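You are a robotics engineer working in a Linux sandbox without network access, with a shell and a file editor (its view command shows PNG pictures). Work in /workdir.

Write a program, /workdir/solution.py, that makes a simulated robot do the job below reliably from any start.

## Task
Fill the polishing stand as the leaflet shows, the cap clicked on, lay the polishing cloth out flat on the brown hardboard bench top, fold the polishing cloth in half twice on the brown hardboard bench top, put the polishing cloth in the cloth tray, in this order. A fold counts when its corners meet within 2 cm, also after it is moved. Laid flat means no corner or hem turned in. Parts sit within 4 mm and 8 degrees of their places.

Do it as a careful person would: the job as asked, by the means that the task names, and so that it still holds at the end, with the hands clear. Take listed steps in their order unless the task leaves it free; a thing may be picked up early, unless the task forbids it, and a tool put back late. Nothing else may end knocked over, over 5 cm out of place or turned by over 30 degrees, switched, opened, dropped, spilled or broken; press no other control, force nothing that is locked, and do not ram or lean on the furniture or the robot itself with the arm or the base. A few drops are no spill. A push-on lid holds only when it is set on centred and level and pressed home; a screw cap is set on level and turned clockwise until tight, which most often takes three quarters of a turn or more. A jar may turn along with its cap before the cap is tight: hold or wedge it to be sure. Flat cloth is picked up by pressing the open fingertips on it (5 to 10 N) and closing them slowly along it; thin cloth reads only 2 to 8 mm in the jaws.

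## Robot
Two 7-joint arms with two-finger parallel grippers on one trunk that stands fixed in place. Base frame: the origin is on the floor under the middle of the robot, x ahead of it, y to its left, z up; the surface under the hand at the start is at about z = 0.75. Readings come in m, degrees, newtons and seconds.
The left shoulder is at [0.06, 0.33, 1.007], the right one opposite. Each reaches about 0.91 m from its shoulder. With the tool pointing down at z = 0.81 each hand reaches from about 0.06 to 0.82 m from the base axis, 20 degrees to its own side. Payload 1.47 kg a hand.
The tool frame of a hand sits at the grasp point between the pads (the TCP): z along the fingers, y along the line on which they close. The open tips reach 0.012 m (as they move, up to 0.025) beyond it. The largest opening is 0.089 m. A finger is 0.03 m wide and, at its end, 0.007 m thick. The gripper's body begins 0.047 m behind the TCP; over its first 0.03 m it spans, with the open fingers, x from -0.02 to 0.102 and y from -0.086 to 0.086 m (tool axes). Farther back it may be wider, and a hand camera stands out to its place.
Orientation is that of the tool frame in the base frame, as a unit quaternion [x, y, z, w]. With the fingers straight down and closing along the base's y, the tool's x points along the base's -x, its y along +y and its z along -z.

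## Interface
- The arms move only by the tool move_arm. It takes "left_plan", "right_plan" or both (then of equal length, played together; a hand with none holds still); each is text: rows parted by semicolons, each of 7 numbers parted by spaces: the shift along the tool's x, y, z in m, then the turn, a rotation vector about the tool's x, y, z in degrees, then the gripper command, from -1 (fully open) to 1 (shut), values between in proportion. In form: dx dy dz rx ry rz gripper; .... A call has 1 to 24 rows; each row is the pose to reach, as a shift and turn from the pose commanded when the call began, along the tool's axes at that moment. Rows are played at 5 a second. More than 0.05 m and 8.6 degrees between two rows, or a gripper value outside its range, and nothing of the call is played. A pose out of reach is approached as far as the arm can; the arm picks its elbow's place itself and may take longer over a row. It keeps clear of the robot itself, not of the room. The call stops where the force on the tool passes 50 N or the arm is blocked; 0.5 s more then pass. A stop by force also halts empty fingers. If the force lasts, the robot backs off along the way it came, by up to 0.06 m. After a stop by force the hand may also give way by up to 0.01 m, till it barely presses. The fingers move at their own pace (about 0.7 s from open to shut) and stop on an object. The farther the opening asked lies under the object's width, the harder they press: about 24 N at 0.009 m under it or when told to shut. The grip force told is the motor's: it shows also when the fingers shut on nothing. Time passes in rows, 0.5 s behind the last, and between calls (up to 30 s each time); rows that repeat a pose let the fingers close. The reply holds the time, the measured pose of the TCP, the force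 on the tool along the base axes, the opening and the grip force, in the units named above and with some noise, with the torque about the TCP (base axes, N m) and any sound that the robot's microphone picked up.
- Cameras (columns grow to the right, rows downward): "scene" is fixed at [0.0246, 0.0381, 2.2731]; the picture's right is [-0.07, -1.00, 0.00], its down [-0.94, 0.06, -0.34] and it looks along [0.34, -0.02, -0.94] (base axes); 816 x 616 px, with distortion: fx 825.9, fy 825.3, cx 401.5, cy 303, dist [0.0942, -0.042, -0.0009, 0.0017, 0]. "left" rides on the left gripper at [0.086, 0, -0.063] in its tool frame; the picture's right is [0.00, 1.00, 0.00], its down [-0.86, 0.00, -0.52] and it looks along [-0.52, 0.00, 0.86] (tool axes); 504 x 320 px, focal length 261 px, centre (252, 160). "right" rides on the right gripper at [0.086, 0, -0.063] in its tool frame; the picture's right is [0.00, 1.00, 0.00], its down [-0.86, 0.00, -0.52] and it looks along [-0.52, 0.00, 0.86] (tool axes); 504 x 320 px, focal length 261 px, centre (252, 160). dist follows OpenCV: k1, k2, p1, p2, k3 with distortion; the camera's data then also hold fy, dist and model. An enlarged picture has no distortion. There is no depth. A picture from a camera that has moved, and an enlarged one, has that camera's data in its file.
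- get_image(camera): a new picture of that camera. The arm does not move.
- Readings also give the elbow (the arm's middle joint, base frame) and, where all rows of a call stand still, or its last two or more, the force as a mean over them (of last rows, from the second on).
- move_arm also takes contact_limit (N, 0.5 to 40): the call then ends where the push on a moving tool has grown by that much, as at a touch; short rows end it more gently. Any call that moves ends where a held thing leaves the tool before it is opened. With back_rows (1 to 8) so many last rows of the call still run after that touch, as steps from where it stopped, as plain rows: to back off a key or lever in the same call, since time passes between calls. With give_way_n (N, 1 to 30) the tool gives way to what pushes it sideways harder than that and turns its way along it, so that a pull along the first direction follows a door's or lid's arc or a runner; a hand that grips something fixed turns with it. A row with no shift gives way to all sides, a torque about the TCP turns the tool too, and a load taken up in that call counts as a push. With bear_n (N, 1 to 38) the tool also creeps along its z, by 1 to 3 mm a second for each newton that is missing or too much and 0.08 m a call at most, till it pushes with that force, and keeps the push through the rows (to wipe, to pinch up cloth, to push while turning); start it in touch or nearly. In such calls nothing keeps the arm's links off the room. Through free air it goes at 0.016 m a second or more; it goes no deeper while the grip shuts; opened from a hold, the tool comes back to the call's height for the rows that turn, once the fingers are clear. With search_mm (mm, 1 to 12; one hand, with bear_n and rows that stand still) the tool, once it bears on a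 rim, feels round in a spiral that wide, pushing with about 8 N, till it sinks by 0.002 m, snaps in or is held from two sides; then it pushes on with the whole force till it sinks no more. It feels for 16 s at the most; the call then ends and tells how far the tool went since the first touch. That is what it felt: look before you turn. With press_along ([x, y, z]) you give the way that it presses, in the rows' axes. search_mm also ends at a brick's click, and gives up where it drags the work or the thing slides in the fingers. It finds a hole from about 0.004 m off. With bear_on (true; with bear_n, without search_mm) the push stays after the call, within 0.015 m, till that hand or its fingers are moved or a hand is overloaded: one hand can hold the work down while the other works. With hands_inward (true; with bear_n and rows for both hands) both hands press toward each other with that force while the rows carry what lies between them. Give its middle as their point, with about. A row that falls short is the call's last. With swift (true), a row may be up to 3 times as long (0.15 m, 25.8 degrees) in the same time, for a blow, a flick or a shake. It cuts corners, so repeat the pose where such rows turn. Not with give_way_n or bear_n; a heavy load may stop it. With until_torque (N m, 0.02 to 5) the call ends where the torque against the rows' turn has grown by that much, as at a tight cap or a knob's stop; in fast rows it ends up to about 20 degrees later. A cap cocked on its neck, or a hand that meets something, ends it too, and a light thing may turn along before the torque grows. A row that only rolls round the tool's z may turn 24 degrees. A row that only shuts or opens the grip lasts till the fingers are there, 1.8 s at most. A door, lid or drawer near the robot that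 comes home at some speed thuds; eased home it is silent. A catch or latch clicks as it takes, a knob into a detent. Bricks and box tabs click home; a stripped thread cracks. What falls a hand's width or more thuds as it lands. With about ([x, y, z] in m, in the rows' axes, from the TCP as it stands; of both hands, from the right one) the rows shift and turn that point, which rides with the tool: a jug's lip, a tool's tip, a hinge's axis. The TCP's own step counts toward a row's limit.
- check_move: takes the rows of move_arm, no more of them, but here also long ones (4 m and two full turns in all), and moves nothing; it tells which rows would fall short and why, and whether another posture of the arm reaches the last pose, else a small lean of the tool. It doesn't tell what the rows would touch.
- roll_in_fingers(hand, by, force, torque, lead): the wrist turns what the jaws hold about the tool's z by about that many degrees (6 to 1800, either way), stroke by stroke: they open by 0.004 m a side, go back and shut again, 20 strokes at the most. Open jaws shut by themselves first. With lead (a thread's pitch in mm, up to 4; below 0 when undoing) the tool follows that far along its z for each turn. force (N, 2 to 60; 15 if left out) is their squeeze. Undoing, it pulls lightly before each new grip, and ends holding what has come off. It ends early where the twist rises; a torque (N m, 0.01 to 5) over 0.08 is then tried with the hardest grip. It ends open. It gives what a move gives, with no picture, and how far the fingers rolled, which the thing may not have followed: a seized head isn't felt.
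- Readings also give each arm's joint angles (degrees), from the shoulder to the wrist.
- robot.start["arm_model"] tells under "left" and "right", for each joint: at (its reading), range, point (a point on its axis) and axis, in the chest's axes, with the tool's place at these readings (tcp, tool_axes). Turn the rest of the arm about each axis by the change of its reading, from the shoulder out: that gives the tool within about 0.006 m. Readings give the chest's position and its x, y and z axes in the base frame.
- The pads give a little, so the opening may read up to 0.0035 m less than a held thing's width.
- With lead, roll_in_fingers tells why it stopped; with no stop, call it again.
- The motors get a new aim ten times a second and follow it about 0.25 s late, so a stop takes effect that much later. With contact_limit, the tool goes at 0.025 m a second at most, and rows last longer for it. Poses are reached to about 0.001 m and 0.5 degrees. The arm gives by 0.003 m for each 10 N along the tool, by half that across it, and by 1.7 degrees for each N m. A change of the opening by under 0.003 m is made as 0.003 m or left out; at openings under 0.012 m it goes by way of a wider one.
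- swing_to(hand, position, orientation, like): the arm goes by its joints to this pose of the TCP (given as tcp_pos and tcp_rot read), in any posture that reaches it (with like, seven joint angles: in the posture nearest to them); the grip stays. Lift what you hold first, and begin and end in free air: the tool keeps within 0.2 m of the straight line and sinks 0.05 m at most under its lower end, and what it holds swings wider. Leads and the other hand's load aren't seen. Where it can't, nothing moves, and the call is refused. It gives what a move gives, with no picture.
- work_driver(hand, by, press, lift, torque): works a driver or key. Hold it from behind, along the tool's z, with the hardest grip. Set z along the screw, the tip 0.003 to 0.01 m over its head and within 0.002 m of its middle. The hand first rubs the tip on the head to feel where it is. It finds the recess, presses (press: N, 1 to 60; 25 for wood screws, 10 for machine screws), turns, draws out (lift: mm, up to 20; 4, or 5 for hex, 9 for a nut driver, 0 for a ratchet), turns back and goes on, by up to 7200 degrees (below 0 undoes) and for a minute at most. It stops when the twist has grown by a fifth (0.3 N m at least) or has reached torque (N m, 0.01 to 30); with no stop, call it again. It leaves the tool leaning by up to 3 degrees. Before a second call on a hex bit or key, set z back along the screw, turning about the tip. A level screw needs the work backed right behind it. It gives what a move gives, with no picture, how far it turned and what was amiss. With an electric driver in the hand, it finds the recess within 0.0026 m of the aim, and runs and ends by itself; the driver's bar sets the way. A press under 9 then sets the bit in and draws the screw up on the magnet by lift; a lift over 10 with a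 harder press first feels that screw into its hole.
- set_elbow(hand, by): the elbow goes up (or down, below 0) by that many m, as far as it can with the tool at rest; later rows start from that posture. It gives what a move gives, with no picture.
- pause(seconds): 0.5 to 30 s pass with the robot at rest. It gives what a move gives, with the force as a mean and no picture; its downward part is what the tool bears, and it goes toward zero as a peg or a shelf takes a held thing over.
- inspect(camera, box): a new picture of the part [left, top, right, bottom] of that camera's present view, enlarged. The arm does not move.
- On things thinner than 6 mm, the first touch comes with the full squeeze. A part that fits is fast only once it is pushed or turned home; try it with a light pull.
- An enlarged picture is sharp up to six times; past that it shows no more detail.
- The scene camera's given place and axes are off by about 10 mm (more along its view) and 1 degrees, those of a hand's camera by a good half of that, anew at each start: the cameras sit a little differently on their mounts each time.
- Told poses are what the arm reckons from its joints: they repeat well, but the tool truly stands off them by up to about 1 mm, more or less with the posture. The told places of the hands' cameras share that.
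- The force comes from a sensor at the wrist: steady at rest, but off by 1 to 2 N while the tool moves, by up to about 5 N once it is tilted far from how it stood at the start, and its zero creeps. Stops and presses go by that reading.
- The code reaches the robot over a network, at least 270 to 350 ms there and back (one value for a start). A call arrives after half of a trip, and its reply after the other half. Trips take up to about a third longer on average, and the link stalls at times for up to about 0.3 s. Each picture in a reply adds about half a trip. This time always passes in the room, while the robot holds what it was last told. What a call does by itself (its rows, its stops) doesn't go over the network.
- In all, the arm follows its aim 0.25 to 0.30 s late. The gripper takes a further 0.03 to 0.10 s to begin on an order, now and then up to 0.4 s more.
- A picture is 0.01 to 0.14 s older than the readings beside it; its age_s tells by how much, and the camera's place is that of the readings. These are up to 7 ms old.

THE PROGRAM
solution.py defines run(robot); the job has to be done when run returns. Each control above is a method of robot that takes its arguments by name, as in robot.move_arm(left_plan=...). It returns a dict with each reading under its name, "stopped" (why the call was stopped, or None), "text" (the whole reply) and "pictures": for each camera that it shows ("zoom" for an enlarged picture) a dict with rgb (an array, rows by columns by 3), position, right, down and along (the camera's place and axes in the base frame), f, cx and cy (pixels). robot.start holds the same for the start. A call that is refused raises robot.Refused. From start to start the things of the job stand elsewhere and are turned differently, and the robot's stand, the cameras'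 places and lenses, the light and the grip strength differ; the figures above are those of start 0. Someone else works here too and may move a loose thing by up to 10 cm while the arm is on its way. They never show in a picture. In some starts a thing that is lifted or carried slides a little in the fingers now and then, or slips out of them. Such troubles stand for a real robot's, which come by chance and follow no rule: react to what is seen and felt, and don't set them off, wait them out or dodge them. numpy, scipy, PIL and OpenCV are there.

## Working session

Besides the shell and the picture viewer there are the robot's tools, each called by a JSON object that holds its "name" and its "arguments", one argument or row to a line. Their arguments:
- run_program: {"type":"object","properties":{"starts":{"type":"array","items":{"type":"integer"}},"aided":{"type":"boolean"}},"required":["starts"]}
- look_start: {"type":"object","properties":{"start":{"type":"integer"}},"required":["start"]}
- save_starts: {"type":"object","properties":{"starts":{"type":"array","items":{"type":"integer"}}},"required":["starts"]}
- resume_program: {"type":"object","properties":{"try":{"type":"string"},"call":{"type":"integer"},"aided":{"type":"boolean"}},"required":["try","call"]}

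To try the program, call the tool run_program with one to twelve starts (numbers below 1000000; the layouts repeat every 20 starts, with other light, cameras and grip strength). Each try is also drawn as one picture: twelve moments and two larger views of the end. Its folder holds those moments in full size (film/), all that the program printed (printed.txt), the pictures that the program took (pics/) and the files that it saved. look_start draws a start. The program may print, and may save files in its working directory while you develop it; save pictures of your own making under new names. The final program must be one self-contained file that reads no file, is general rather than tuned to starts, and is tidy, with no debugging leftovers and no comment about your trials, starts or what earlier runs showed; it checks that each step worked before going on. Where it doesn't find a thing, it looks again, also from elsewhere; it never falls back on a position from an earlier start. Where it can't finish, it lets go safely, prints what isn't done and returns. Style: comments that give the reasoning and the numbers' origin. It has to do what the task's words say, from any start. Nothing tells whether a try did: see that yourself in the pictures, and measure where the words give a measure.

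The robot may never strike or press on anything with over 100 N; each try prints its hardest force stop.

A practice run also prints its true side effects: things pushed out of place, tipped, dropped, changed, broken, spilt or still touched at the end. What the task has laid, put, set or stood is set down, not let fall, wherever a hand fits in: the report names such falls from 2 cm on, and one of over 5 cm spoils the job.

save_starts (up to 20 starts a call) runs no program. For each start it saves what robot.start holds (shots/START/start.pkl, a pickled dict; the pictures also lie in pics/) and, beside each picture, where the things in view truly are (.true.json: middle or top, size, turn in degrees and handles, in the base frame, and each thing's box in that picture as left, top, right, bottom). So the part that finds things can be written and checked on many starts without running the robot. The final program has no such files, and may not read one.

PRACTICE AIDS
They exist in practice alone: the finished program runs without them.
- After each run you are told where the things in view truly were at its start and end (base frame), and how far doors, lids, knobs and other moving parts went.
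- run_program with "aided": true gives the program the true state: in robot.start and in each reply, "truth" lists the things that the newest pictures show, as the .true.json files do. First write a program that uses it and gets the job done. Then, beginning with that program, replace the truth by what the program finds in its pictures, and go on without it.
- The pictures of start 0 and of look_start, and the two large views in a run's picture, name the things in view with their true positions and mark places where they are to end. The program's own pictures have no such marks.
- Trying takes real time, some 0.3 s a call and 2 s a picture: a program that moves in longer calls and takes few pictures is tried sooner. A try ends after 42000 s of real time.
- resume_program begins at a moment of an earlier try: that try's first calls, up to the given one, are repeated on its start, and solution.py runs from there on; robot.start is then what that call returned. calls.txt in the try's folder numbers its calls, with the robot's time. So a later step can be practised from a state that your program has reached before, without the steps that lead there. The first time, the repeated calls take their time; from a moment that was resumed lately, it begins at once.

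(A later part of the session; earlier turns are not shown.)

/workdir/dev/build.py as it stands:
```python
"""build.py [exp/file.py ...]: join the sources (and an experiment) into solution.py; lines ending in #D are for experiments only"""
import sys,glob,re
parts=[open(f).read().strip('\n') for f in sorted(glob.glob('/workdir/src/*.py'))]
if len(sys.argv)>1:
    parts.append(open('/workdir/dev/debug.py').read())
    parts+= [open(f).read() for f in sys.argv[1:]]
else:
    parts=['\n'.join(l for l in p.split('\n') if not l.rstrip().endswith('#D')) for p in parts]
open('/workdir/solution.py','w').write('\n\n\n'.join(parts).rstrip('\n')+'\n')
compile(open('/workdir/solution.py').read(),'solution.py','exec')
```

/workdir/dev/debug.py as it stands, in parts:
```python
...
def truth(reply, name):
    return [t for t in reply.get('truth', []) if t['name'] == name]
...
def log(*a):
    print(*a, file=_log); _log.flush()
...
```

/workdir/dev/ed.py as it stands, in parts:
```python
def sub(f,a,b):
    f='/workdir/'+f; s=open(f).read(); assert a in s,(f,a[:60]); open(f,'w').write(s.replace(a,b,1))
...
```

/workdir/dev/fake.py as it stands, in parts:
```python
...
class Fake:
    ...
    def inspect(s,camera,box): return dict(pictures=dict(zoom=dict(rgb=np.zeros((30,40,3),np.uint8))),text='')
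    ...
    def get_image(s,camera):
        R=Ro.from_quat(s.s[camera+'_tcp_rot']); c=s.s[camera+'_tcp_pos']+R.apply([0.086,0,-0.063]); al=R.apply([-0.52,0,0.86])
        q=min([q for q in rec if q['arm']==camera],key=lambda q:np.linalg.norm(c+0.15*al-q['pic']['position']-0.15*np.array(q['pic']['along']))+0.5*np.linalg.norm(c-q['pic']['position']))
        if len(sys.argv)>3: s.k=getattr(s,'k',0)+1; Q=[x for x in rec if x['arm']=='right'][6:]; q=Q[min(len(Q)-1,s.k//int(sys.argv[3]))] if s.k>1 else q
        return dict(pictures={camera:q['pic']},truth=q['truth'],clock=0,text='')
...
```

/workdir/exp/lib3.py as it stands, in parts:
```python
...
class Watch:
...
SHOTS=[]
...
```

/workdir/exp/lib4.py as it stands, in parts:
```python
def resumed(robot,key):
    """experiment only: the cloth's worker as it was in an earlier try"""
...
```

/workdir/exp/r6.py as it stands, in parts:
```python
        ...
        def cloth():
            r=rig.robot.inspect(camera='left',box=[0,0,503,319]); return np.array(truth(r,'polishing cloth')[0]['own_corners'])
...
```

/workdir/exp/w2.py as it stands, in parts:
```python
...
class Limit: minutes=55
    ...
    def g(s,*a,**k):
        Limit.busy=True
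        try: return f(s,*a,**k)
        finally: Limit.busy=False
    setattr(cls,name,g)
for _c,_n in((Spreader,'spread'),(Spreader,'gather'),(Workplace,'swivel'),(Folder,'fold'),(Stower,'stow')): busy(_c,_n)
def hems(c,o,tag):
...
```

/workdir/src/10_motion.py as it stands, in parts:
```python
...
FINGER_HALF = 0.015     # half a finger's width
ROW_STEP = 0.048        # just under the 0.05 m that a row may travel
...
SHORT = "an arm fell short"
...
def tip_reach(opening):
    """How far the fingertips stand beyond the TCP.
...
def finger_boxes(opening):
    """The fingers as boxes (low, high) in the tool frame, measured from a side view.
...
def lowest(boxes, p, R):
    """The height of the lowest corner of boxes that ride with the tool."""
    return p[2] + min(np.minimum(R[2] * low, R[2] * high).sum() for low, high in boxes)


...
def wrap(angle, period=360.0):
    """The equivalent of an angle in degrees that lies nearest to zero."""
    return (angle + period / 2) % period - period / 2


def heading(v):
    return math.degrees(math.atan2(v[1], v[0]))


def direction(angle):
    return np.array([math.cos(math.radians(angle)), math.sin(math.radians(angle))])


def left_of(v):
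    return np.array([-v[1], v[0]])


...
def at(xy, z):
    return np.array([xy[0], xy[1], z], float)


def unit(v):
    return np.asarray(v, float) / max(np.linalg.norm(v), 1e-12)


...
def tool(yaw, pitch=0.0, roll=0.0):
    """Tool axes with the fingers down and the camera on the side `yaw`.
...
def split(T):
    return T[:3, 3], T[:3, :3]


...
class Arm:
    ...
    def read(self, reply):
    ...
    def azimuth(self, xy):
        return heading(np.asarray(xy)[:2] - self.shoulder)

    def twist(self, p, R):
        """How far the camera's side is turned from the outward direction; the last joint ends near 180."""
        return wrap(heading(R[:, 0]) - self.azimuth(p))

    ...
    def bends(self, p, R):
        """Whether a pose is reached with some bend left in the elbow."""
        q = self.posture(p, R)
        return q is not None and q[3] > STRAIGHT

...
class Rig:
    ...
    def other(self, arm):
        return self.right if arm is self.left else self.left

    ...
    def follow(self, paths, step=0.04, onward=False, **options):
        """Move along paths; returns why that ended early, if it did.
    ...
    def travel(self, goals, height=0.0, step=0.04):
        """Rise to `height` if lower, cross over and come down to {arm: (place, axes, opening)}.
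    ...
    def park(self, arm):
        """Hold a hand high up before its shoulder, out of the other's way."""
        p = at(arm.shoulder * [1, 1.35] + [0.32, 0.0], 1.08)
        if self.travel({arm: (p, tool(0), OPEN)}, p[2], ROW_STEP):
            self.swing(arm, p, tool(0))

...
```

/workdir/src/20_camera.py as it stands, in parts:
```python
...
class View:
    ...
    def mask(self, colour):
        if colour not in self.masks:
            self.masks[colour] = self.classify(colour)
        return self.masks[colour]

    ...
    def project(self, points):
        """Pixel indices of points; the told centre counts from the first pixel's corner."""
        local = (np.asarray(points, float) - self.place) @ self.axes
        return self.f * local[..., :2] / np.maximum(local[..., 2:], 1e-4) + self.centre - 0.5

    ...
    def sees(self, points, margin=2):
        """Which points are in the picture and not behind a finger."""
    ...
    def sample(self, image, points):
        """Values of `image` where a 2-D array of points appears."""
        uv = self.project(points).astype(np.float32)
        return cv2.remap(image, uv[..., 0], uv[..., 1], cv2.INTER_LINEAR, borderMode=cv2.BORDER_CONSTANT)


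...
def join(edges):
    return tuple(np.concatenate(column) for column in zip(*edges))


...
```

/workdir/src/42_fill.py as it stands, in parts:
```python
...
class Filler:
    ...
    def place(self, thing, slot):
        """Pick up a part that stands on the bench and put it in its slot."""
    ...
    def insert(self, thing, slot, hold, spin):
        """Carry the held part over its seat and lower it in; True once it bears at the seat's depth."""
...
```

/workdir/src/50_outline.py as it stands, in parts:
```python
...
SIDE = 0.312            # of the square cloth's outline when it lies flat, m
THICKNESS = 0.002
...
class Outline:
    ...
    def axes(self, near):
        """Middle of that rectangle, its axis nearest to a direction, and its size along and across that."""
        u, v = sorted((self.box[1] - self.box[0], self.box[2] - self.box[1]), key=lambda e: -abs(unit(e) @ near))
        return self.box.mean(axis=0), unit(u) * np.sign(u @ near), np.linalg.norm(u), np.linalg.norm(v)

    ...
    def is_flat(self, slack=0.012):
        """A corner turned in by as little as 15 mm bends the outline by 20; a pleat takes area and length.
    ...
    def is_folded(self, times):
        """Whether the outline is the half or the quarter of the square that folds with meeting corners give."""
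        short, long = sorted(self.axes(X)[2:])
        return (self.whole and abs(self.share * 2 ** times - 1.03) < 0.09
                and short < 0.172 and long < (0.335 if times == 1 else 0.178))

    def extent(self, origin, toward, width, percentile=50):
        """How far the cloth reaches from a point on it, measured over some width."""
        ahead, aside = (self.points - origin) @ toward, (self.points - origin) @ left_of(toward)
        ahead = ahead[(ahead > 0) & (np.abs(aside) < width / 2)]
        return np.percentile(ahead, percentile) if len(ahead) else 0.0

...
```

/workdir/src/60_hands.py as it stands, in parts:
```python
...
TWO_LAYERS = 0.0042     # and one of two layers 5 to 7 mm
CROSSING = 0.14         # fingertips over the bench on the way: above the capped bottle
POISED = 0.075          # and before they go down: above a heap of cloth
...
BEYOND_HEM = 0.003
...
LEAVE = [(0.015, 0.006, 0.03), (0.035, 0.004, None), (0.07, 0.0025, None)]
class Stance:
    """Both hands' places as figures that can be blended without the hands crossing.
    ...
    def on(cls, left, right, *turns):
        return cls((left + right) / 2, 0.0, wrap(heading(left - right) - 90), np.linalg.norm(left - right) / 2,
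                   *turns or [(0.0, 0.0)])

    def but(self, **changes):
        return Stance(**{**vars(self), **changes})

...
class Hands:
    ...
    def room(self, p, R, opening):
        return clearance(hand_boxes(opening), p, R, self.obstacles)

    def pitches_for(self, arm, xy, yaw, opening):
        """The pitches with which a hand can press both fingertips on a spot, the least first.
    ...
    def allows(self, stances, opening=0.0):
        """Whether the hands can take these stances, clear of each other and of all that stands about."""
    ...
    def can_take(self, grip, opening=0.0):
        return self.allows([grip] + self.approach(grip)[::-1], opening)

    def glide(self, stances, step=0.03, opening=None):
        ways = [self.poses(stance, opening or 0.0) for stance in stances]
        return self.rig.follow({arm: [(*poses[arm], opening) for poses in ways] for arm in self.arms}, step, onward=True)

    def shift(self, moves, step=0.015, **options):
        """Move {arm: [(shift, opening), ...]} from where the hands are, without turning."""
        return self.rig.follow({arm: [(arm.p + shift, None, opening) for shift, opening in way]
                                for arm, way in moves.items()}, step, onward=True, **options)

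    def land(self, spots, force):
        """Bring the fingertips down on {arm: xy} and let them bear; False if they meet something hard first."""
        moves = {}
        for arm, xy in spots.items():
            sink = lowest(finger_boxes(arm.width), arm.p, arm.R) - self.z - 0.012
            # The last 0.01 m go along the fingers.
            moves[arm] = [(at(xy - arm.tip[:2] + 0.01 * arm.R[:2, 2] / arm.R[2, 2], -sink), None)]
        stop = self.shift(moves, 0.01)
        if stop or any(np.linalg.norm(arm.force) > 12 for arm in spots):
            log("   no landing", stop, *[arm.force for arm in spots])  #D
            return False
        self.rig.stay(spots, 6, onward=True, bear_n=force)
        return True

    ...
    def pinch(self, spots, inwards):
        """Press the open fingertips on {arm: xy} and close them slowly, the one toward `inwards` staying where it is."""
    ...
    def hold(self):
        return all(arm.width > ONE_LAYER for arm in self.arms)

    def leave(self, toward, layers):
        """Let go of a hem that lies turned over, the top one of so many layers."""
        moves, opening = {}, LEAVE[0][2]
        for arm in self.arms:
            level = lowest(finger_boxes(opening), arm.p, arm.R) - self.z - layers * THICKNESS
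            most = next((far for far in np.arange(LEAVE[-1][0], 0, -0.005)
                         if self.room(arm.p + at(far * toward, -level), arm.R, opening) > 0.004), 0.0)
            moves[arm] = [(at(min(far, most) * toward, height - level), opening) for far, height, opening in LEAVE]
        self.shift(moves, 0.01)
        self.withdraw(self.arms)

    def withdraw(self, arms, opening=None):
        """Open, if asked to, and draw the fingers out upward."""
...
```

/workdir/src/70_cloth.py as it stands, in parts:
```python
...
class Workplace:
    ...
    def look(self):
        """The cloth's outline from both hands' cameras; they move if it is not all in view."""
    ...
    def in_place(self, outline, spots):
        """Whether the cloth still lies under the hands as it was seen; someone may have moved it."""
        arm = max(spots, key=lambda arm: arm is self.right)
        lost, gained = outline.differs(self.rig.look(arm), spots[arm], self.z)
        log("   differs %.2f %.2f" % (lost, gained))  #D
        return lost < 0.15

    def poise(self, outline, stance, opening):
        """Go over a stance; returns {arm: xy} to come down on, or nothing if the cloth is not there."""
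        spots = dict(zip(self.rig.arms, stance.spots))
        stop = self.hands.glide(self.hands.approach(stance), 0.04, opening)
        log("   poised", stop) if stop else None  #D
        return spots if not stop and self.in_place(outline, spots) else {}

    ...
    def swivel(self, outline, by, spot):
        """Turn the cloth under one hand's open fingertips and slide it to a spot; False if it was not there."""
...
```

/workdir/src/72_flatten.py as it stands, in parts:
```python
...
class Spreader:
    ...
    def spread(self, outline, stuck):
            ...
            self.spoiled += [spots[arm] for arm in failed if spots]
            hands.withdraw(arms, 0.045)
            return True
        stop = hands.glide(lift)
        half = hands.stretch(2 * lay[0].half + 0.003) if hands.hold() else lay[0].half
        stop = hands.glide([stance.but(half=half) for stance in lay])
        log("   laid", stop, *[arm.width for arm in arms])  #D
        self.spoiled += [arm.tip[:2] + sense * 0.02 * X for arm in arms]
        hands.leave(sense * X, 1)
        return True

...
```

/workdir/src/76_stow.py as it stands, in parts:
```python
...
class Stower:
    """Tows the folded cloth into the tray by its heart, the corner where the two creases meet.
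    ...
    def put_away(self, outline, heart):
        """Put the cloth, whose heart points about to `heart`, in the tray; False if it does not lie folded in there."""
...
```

```bash
cd /workdir && cp -r src dev/src_bak_2100 && cat > src/74_fold.py <<'E'
# ----------------------------------------------------------------------------
# Folding the cloth
# ----------------------------------------------------------------------------

MID_OPENING = 0.05      # for a pinch across the middle of a hem
DROP = (SIDE - MID_OPENING) / 2         # what hangs below the fingers from such a pinch
# Fingertips behind their last place and over the bench while they lay the two hanging halves down.
LAY_HALVES = [(DROP + 0.04, DROP + 0.02), (DROP + 0.005, DROP - 0.01), (0.04, 0.04), (0.0, 0.008)]
# Shares of the way and heights of the fingertips. They go up and down at 45 degrees, so that the cloth hangs
# straight from them: a lower way drags the other half along, and a higher one rolls the crease too far.
CARRY = [(0.07, 0.028), (0.2, 0.056), (0.5, 0.113), (0.545, 0.113), (0.99, 0.01), (1.0, 0.01)]
PAIR_OPENING = 0.052
PAIR_RIDGE = 0.037
PAIR_ROLLS = (3.5, 10.0)
PAIR_PRESS = 9.0
ASIDE = 0.0


class Folder:
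    """Folds once by lifting the cloth along its middle, and again by carrying one short end over to the other."""

    def __init__(self, place):
        self.place, self.hands, self.rig, self.z = place, place.hands, place.rig, place.z

    # The first fold

    def mid_grips(self, outline):
        """Stances that pinch the middles of the left and the right hem, the cameras inward if that can be."""
        middle, ahead, _, _ = outline.axes(X)
        spots = []
        for out in (left_of(ahead), -left_of(ahead)):
            inside = np.mean(sorted(outline.quad, key=lambda xy: xy @ out)[2:], axis=0) - 0.03 * out
            spots.append(inside + (outline.extent(inside, out, 0.06) - FINGER_HALF) * out)
        grip = Stance.on(*spots)
        for turns in itertools.product((-90, 90), (90, -90)):
            yaws = grip.angle + np.array(turns)
            pitches = [next(self.hands.pitches_for(arm, xy, yaw, MID_OPENING), None)
                       for arm, xy, yaw in zip(self.rig.arms, spots, yaws)]
            if None not in pitches:
                yield grip.but(yaws=yaws, pitches=pitches)

    def drape_plan(self, outline):
        """The grip, the stances that lift and lay down, and the way that the crease then faces; or None."""
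        for grip, (spot, sense) in itertools.product(self.mid_grips(outline), self.strip_places()):
            last = Stance(spot + sense * (SIDE / 4 - MID_OPENING / 2) * X, 0.0, 0.0, grip.half + 0.001, grip.yaws - grip.angle)
            way = [grip.but(height=0.05), grip.but(height=LAY_HALVES[0][1])] + [
                last.but(middle=last.middle - sense * far * X, height=height) for far, height in LAY_HALVES]
            if self.hands.can_take(grip, MID_OPENING) and self.hands.allows(way + [last.but(middle=last.middle + sense * 0.05 * X)]):
                return grip, way, sense * X
        log("  no way to drape")  #D
        return None

    def strip_places(self):
        return [(self.place.site, 1)]

    def once(self, outline):
        """Fold the flat cloth; returns its outline and the way that its crease faces, or None if it has to be laid out anew."""
        hands, arms = self.hands, self.rig.arms
        for _ in range(4):
            plan, folded = self.drape_plan(outline), False
            if plan:
                folded = self.drape(outline, *plan)
            else:
                self.place.swivel(outline, -heading(outline.axes(X)[1]), self.place.site)
            outline = self.place.look()
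            if folded:
                return (outline, plan[2]) if outline.is_folded(1) else None
            if not outline.is_flat():
                break
        return None

    def drape(self, outline, grip, way, crease):
        """Both halves hang alike from a pinch across the middle, so their corners meet when they are laid down."""
        hands, arms = self.hands, self.rig.arms
        spots = self.place.poise(outline, grip, MID_OPENING)
        hands.pinch(spots, dict.fromkeys(spots, np.zeros(2))) if spots else None
        if not all(arm.grip == 0 for arm in arms) or not hands.hold():
            hands.withdraw(arms, MID_OPENING)
            return False
        hands.glide(way, 0.015)
        hands.leave(arms, crease, 2)
        return True

    # The second fold

    def carry_plan(self, start, ahead):
        """The cost, the arm and the yaw and pitch of a hand that can carry a short end over from `start`; or None."""
        plans = []
        for arm, side, pitch in itertools.product(self.rig.arms, (90, -90), (0, 3, -3, 7)):
            yaw = arm.azimuth(start) + wrap(heading(ahead) + side - arm.azimuth(start))
            R = tool(yaw, pitch)
            ways = [(PAIR_OPENING / 2, 0.0, PAIR_OPENING), (PAIR_OPENING / 2, POISED, PAIR_OPENING),
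                    (SIDE / 2, 0.115, 0.0), (SIDE + 0.025, 0.008, LEAVE[0][2])]
            poses = [(at(start + far * ahead, self.z + height) - tip_reach(opening) * R[:, 2], R, opening)
                     for far, height, opening in ways]
            if all(abs(arm.twist(p, R)) < 140 and self.hands.room(p, R, opening) > 0.006 and arm.bends(p, R)
                   for p, R, opening in poses):
                reach = max(np.linalg.norm(p[:2] - arm.shoulder) for p, _, _ in poses)
                plans.append((abs(pitch) / 10 + reach + abs(yaw - arm.azimuth(start)) / 300, arm, yaw, pitch))
        return min(plans, key=lambda plan: plan[0], default=None)

    def take_pair(self, arm, hem, ahead, yaw, pitch):
        """Pinch both layers of a short end from its edge.

        The inner finger stands on the cloth. So the hand rolls more and more as it closes, which
        keeps the outer finger down on the bench, where the bottom layer cannot slip under it.
        """
        hands, xy = self.hands, hem + (PAIR_OPENING / 2 - BEYOND_HEM) * ahead
        sense = np.sign(ahead @ direction(yaw + 90))
        if not hands.land({arm: xy}, PAIR_PRESS):
            return False
        level, tip, path = lowest(finger_boxes(PAIR_OPENING), arm.p, arm.R), arm.tip, []
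        for opening in [*np.linspace(PAIR_OPENING, 0, 11)[1:], 0, 0]:
            R = tool(yaw, pitch, sense * np.interp(opening, [0.012, PAIR_OPENING], PAIR_ROLLS[::-1]))
            p = at(tip[:2] + ahead * (PAIR_OPENING - opening) / 2 - tip_reach(opening) * R[:2, 2], 0)
            path.append((at(p, level - lowest(finger_boxes(opening), p, R)), R, opening))
        self.rig.follow({arm: path}, onward=True, bear_n=PAIR_PRESS)
        log("   pinch l w %.1f" % (1000 * arm.width))  #D
        return arm.width > TWO_LAYERS

    def carry(self, outline, start, goal, arm, yaw, pitch):
        """One attempt to carry the end at `start` over to that at `goal`; False if it was not taken."""
        rig, hands, ahead = self.rig, self.hands, unit(goal - start)
        xy = start + (PAIR_OPENING / 2 - BEYOND_HEM) * ahead
        R = tool(yaw, pitch, PAIR_ROLLS[0] * np.sign(ahead @ direction(yaw + 90)))
        rig.park(rig.other(arm))
        rig.travel({arm: (at(xy, self.z + POISED) - tip_reach(PAIR_OPENING) * R[:, 2], R, PAIR_OPENING)}, self.z + CROSSING, ROW_STEP)
        if not (self.place.in_place(outline, {arm: xy}) and self.take_pair(arm, start, ahead, yaw, pitch)):
            hands.withdraw([arm], PAIR_OPENING)
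            return False
        R, held, end = tool(yaw, pitch), arm.tip[:2], goal - PAIR_RIDGE * ahead

        def pose(xy, height):
            return at(xy, self.z + height) - tip_reach(0.0) * R[:, 2], R, None

        way = [pose(held + share * (end - held), height) for share, height in CARRY]
        rig.follow({arm: way[:3]}, 0.02, onward=True)
        self.spy("mid", arm, outline, goal, ahead)  #D
        rig.follow({arm: way[3:]}, 0.02, onward=True)
        # The lower half is dragged along a little, so the hand follows where its end is seen.
        for _ in range(SERVO):
            self.spy("down", arm, outline, goal, ahead)  #D
            short = (end - arm.tip[:2]) @ ahead + outline.shift_of(rig.look(arm), goal, ahead, self.z)
            log("   short %.0f" % (1000 * short))  #D
            if short < 0.004:
                break
            rig.follow({arm: [pose(arm.tip[:2] + (min(short, 0.02) + 0.002) * ahead, CARRY[-1][1])]}, 0.005, onward=True)
        self.spy("last", arm, outline, goal, ahead)  #D
        hands.leave([arm], ahead, 4)
        return True

    def spy(self, *a):  #D
        pass  #D

    def again(self, outline, crease, senses=(1, -1)):
        """Fold the once folded cloth again.

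        Returns its outline and the way to the corner where the creases meet, or None like `once`.
        """
        for _ in range(4):
            middle, crease, _, _ = outline.axes(crease)
            middle, plans = middle - ASIDE * crease, []
            for sense in senses:
                ahead = sense * left_of(crease)
                start = middle - ahead * outline.extent(middle, -ahead, 2 * FINGER_HALF, 90)
                goal = middle + ahead * outline.extent(middle, ahead, 2 * FINGER_HALF)
                plan = self.carry_plan(start, ahead)
                plans += [(plan[0], start, goal, *plan[1:])] if plan else []
            if not plans:
                log("  no way to fold")  #D
                return None
            _, start, goal, *hand = min(plans, key=lambda plan: plan[0])
            log("  carry", start, goal, hand[0].name, hand[1:])  #D
            folded = self.carry(outline, start, goal, *hand)
            outline = self.place.look()
            if folded:
                return (outline, unit(crease + unit(start - goal))) if outline.is_folded(2) else None
            if not outline.is_folded(1):
                break
        return None


SERVO = 3
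E
python3 - <<'E'
import sys; sys.path.insert(0,'/workdir/dev')
from ed import *
sub('/workdir/src/60_hands.py','''    def leave(self, toward, layers):
        """Let go of a hem that lies turned over, the top one of so many layers."""
        moves, opening = {}, LEAVE[0][2]
        for arm in self.arms:''','''    def leave(self, arms, toward, layers):
        """Let go of a ridge and push it over; it lies on top of so many layers, itself included."""
        moves, opening = {}, LEAVE[0][2]
        for arm in arms:''')
sub('/workdir/src/60_hands.py','''        self.shift(moves, 0.01)
        self.withdraw(self.arms)''','''        self.shift(moves, 0.01)
        self.withdraw(arms)''')
sub('/workdir/src/72_flatten.py','hands.leave(sense * X, 1)','hands.leave(arms, sense * X, 1)')
s=open('/workdir/src/50_outline.py').read()
s+='''
    def shift_of(self, view, xy, out, z):
        """How far a new view shows the edge through `xy`, which faces `out`, to have moved that way.

        Cloth that is held in the air can only add yellow, so the lesser readings count.
        """
        steps, shifts = np.arange(-0.02, 0.045, 0.0005), []
        for aside in np.arange(-0.06, 0.061, 0.005):
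            inside = xy + aside * left_of(out) - 0.03 * out
            line = inside + np.outer(self.extent(inside, out, 0.004) + steps, out)
            points = np.c_[line, np.full(len(line), z + THICKNESS)][None]
            seen, yellow = view.sees(points)[0], view.sample(view.mask("yellow"), points)[0] > 0.5
            edge = np.flatnonzero(seen & yellow).max(initial=0)
            if 0 < edge < len(steps) - 8 and seen[edge:edge + 8].all():
                shifts.append(steps[edge])
        log("   shifts", np.round(1000 * np.array(shifts)))  #D
        return np.percentile(shifts, 35) if len(shifts) > 4 else 0.0
'''
open('/workdir/src/50_outline.py','w').write(s)
E
cat > exp/m4.py <<'E'
def pop_variant():
    L=open('/workdir/dev/queue.txt').read().strip().split('\n'); open('/workdir/dev/queue.txt','w').write('\n'.join(L[1:])+'\n'); log('VARIANT',L[0]); return eval('dict(%s)'%L[0])
def run(robot):
    import traceback
    try:
        v=pop_variant(); g=v.get; globals().update(g('set',{}))
        c=resumed(robot,g('key','061_110')); o=c.look(); f=Folder(c); crease=g('crease',1)*X; heart=None
        for op in g('ops'):
            if op=='one': o,crease=f.once(o)
            if op=='two':
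                r=f.again(o,crease,g('senses',(1,-1))); end_zoom(c,Watch.o)
                if not r: break
                o,heart=r
            if op=='stow': log('PUT',Stower(c).put_away(o,heart))
    except Exception: log(traceback.format_exc())
E
cat > exp/lib5.py <<'E'
_watch=watch
def watch(s,o):
    tag=Watch.tag; _watch(s,o); Watch.o=o
    if Watch.C is not None and o.share<0.7:
        C=Watch.C; log('   G',tag,'xy',np.round(1000*np.sort(spatial.distance.pdist(C[:,:2]))),((C-at(C.mean(0) if o.share<0.35 else o.middle,0.75))*1000).round().astype(int).tolist(),'box',np.round(1000*np.array(o.axes(X)[2:])))
    return o
def end_zoom(c,o,tag='end'):
    rig=c.rig; v=o.views[0]; uv=v.project([at(p,c.z) for p in o.box]); lo,hi=uv.min(0)-8,uv.max(0)+8
    pic=rig.robot.inspect(camera='left',box=[int(max(0,lo[0])),int(max(0,lo[1])),int(min(503,hi[0])),int(min(319,hi[1]))])['pictures']['zoom']
    im=np.ascontiguousarray(pic['rgb'][...,::-1]); k=400/max(im.shape[:2])
    cv2.imwrite('z_%02d_%s.png'%(len(SHOTS),tag),cv2.resize(im,None,fx=k,fy=k,interpolation=cv2.INTER_AREA)); SHOTS.append(tag)
SPY=1
def fold_spy(s,tag,arm,o,goal,ahead):
    if not SPY: return
    r=s.rig.robot.get_image(camera=arm.name); t=truth(r,'polishing cloth')
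    if t:
        C=np.array(t[0]['own_corners']); A=np.array([ahead,left_of(ahead)])
        log('   T',tag,'w %.1f'%(1000*arm.width),'tip',np.round(1000*A@(arm.tip[:2]-goal)),np.c_[1000*(C[:,:2]-goal)@A.T,1000*C[:,2]-750].round().astype(int).tolist())
    if tag!='down': cv2.imwrite('z_%02d_%s.png'%(len(SHOTS),tag),r['pictures'][arm.name]['rgb'][...,::-1]); SHOTS.append(tag)
Folder.spy=fold_spy
E
sed -i "s/(Folder,'fold'),/(Folder,'drape'),(Folder,'carry'),/" exp/lib3.py exp/w2.py
cat > dev/g.sh <<'E'
for r in "$@"; do cut -c1-190 /workdir/runs/${r}_*/log.txt | grep -E "VARIANT|   G|pinch l|carry |short|   T |Trace|Error|beyond|line|SHORT|PUT|no way|SCAN|STOP" | grep -v -E "G heap|^LOOK" | sed -E 's/ t=[0-9]+ n=[0-9]+//; s/whole.*//; s/, /,/g'; done
E
cat > dev/queue.txt <<'E'
ops=['two'],senses=(1,)
ops=['two'],senses=(-1,)
ops=['two'],senses=(1,),set=dict(ASIDE=0.03)
ops=['two'],senses=(-1,),set=dict(ASIDE=0.03)
E
python3 dev/build.py exp/lib3.py exp/lib4.py exp/lib5.py exp/m4.py; sed -n 290,297p runs/063_start110/calls.txt
```

```text
290 643.5 s inspect
291 644.0 s inspect
292 646.8 s move_arm
293 648.7 s move_arm
294 653.5 s move_arm
295 654.1 s get_image
296 654.6 s get_image
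297 657.9 s move_armTraceback (most recent call last):
  File "<stdin>", line 3, in <module>
  File "/workdir/dev/ed.py", line 2, in sub
    f='/workdir/'+f; s=open(f).read(); assert a in s,(f,a[:60]); open(f,'w').write(s.replace(a,b,1))
                       ~~~~^^^
FileNotFoundError: [Errno 2] No such file or directory: '/workdir//workdir/src/60_hands.py'
```

```bash
cd /workdir && wc -l src/*.py && cat src/74_fold.py && cat dev/queue.txt
```

```text
   441 src/10_motion.py
   302 src/20_camera.py
   279 src/30_shapes.py
    63 src/35_bench.py
   248 src/40_kit.py
   459 src/42_fill.py
   146 src/50_outline.py
   221 src/60_hands.py
   169 src/70_cloth.py
   214 src/72_flatten.py
   183 src/74_fold.py
    98 src/76_stow.py
    61 src/90_run.py
  2884 total
# ----------------------------------------------------------------------------
# Folding the cloth
# ----------------------------------------------------------------------------

MID_OPENING = 0.05      # for a pinch across the middle of a hem
DROP = (SIDE - MID_OPENING) / 2         # what hangs below the fingers from such a pinch
# Fingertips behind their last place and over the bench while they lay the two hanging halves down.
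LAY_HALVES = [(DROP + 0.04, DROP + 0.02), (DROP + 0.005, DROP - 0.01), (0.04, 0.04), (0.0, 0.008)]
# Shares of the way and heights of the fingertips. They go up and down at 45 degrees, so that the cloth hangs
# straight from them: a lower way drags the other half along, and a higher one rolls the crease too far.
CARRY = [(0.07, 0.028), (0.2, 0.056), (0.5, 0.113), (0.545, 0.113), (0.99, 0.01), (1.0, 0.01)]
PAIR_OPENING = 0.052
PAIR_RIDGE = 0.037
PAIR_ROLLS = (3.5, 10.0)
PAIR_PRESS = 9.0
ASIDE = 0.0


class Folder:
    """Folds once by lifting the cloth along its middle, and again by carrying one short end over to the other."""

    def __init__(self, place):
        self.place, self.hands, self.rig, self.z = place, place.hands, place.rig, place.z

    # The first fold

    def mid_grips(self, outline):
        """Stances that pinch the middles of the left and the right hem, the cameras inward if that can be."""
        middle, ahead, _, _ = outline.axes(X)
        spots = []
        for out in (left_of(ahead), -left_of(ahead)):
            inside = np.mean(sorted(outline.quad, key=lambda xy: xy @ out)[2:], axis=0) - 0.03 * out
            spots.append(inside + (outline.extent(inside, out, 0.06) - FINGER_HALF) * out)
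        grip = Stance.on(*spots)
        for turns in itertools.product((-90, 90), (90, -90)):
            yaws = grip.angle + np.array(turns)
            pitches = [next(self.hands.pitches_for(arm, xy, yaw, MID_OPENING), None)
                       for arm, xy, yaw in zip(self.rig.arms, spots, yaws)]
            if None not in pitches:
                yield grip.but(yaws=yaws, pitches=pitches)

    def drape_plan(self, outline):
        """The grip, the stances that lift and lay down, and the way that the crease then faces; or None."""
        for grip, (spot, sense) in itertools.product(self.mid_grips(outline), self.strip_places()):
            last = Stance(spot + sense * (SIDE / 4 - MID_OPENING / 2) * X, 0.0, 0.0, grip.half + 0.001, grip.yaws - grip.angle)
            way = [grip.but(height=0.05), grip.but(height=LAY_HALVES[0][1])] + [
                last.but(middle=last.middle - sense * far * X, height=height) for far, height in LAY_HALVES]
            if self.hands.can_take(grip, MID_OPENING) and self.hands.allows(way + [last.but(middle=last.middle + sense * 0.05 * X)]):
                return grip, way, sense * X
        log("  no way to drape")  #D
        return None

    def strip_places(self):
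        return [(self.place.site, 1)]

    def once(self, outline):
        """Fold the flat cloth; returns its outline and the way that its crease faces, or None if it has to be laid out anew."""
        hands, arms = self.hands, self.rig.arms
        for _ in range(4):
            plan, folded = self.drape_plan(outline), False
            if plan:
                folded = self.drape(outline, *plan)
            else:
                self.place.swivel(outline, -heading(outline.axes(X)[1]), self.place.site)
            outline = self.place.look()
            if folded:
                return (outline, plan[2]) if outline.is_folded(1) else None
            if not outline.is_flat():
                break
        return None

    def drape(self, outline, grip, way, crease):
        """Both halves hang alike from a pinch across the middle, so their corners meet when they are laid down."""
        hands, arms = self.hands, self.rig.arms
        spots = self.place.poise(outline, grip, MID_OPENING)
        hands.pinch(spots, dict.fromkeys(spots, np.zeros(2))) if spots else None
        if not all(arm.grip == 0 for arm in arms) or not hands.hold():
            hands.withdraw(arms, MID_OPENING)
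            return False
        hands.glide(way, 0.015)
        hands.leave(arms, crease, 2)
        return True

    # The second fold

    def carry_plan(self, start, ahead):
        """The cost, the arm and the yaw and pitch of a hand that can carry a short end over from `start`; or None."""
        plans = []
        for arm, side, pitch in itertools.product(self.rig.arms, (90, -90), (0, 3, -3, 7)):
            yaw = arm.azimuth(start) + wrap(heading(ahead) + side - arm.azimuth(start))
            R = tool(yaw, pitch)
            ways = [(PAIR_OPENING / 2, 0.0, PAIR_OPENING), (PAIR_OPENING / 2, POISED, PAIR_OPENING),
                    (SIDE / 2, 0.115, 0.0), (SIDE + 0.025, 0.008, LEAVE[0][2])]
            poses = [(at(start + far * ahead, self.z + height) - tip_reach(opening) * R[:, 2], R, opening)
                     for far, height, opening in ways]
            if all(abs(arm.twist(p, R)) < 140 and self.hands.room(p, R, opening) > 0.006 and arm.bends(p, R)
                   for p, R, opening in poses):
                reach = max(np.linalg.norm(p[:2] - arm.shoulder) for p, _, _ in poses)
                plans.append((abs(pitch) / 10 + reach + abs(yaw - arm.azimuth(start)) / 300, arm, yaw, pitch))
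        return min(plans, key=lambda plan: plan[0], default=None)

    def take_pair(self, arm, hem, ahead, yaw, pitch):
        """Pinch both layers of a short end from its edge.

        The inner finger stands on the cloth. So the hand rolls more and more as it closes, which
        keeps the outer finger down on the bench, where the bottom layer cannot slip under it.
        """
        hands, xy = self.hands, hem + (PAIR_OPENING / 2 - BEYOND_HEM) * ahead
        sense = np.sign(ahead @ direction(yaw + 90))
        if not hands.land({arm: xy}, PAIR_PRESS):
            return False
        level, tip, path = lowest(finger_boxes(PAIR_OPENING), arm.p, arm.R), arm.tip, []
        for opening in [*np.linspace(PAIR_OPENING, 0, 11)[1:], 0, 0]:
            R = tool(yaw, pitch, sense * np.interp(opening, [0.012, PAIR_OPENING], PAIR_ROLLS[::-1]))
            p = at(tip[:2] + ahead * (PAIR_OPENING - opening) / 2 - tip_reach(opening) * R[:2, 2], 0)
            path.append((at(p, level - lowest(finger_boxes(opening), p, R)), R, opening))
        self.rig.follow({arm: path}, onward=True, bear_n=PAIR_PRESS)
        log("   pinch l w %.1f" % (1000 * arm.width))  #D
        return arm.width > TWO_LAYERS

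    def carry(self, outline, start, goal, arm, yaw, pitch):
        """One attempt to carry the end at `start` over to that at `goal`; False if it was not taken."""
        rig, hands, ahead = self.rig, self.hands, unit(goal - start)
        xy = start + (PAIR_OPENING / 2 - BEYOND_HEM) * ahead
        R = tool(yaw, pitch, PAIR_ROLLS[0] * np.sign(ahead @ direction(yaw + 90)))
        rig.park(rig.other(arm))
        rig.travel({arm: (at(xy, self.z + POISED) - tip_reach(PAIR_OPENING) * R[:, 2], R, PAIR_OPENING)}, self.z + CROSSING, ROW_STEP)
        if not (self.place.in_place(outline, {arm: xy}) and self.take_pair(arm, start, ahead, yaw, pitch)):
            hands.withdraw([arm], PAIR_OPENING)
            return False
        R, held, end = tool(yaw, pitch), arm.tip[:2], goal - PAIR_RIDGE * ahead

        def pose(xy, height):
            return at(xy, self.z + height) - tip_reach(0.0) * R[:, 2], R, None

        way = [pose(held + share * (end - held), height) for share, height in CARRY]
        rig.follow({arm: way[:3]}, 0.02, onward=True)
        self.spy("mid", arm, outline, goal, ahead)  #D
        rig.follow({arm: way[3:]}, 0.02, onward=True)
        # The lower half is dragged along a little, so the hand follows where its end is seen.
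        for _ in range(SERVO):
            self.spy("down", arm, outline, goal, ahead)  #D
            short = (end - arm.tip[:2]) @ ahead + outline.shift_of(rig.look(arm), goal, ahead, self.z)
            log("   short %.0f" % (1000 * short))  #D
            if short < 0.004:
                break
            rig.follow({arm: [pose(arm.tip[:2] + (min(short, 0.02) + 0.002) * ahead, CARRY[-1][1])]}, 0.005, onward=True)
        self.spy("last", arm, outline, goal, ahead)  #D
        hands.leave([arm], ahead, 4)
        return True

    def spy(self, *a):  #D
        pass  #D

    def again(self, outline, crease, senses=(1, -1)):
        """Fold the once folded cloth again.

        Returns its outline and the way to the corner where the creases meet, or None like `once`.
        """
        for _ in range(4):
            middle, crease, _, _ = outline.axes(crease)
            middle, plans = middle - ASIDE * crease, []
            for sense in senses:
                ahead = sense * left_of(crease)
                start = middle - ahead * outline.extent(middle, -ahead, 2 * FINGER_HALF, 90)
                goal = middle + ahead * outline.extent(middle, ahead, 2 * FINGER_HALF)
                plan = self.carry_plan(start, ahead)
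                plans += [(plan[0], start, goal, *plan[1:])] if plan else []
            if not plans:
                log("  no way to fold")  #D
                return None
            _, start, goal, *hand = min(plans, key=lambda plan: plan[0])
            log("  carry", start, goal, hand[0].name, hand[1:])  #D
            folded = self.carry(outline, start, goal, *hand)
            outline = self.place.look()
            if folded:
                return (outline, unit(crease + unit(start - goal))) if outline.is_folded(2) else None
            if not outline.is_folded(1):
                break
        return None


SERVO = 3
ops=['two'],senses=(1,)
ops=['two'],senses=(-1,)
ops=['two'],senses=(1,),set=dict(ASIDE=0.03)
ops=['two'],senses=(-1,),set=dict(ASIDE=0.03)
```

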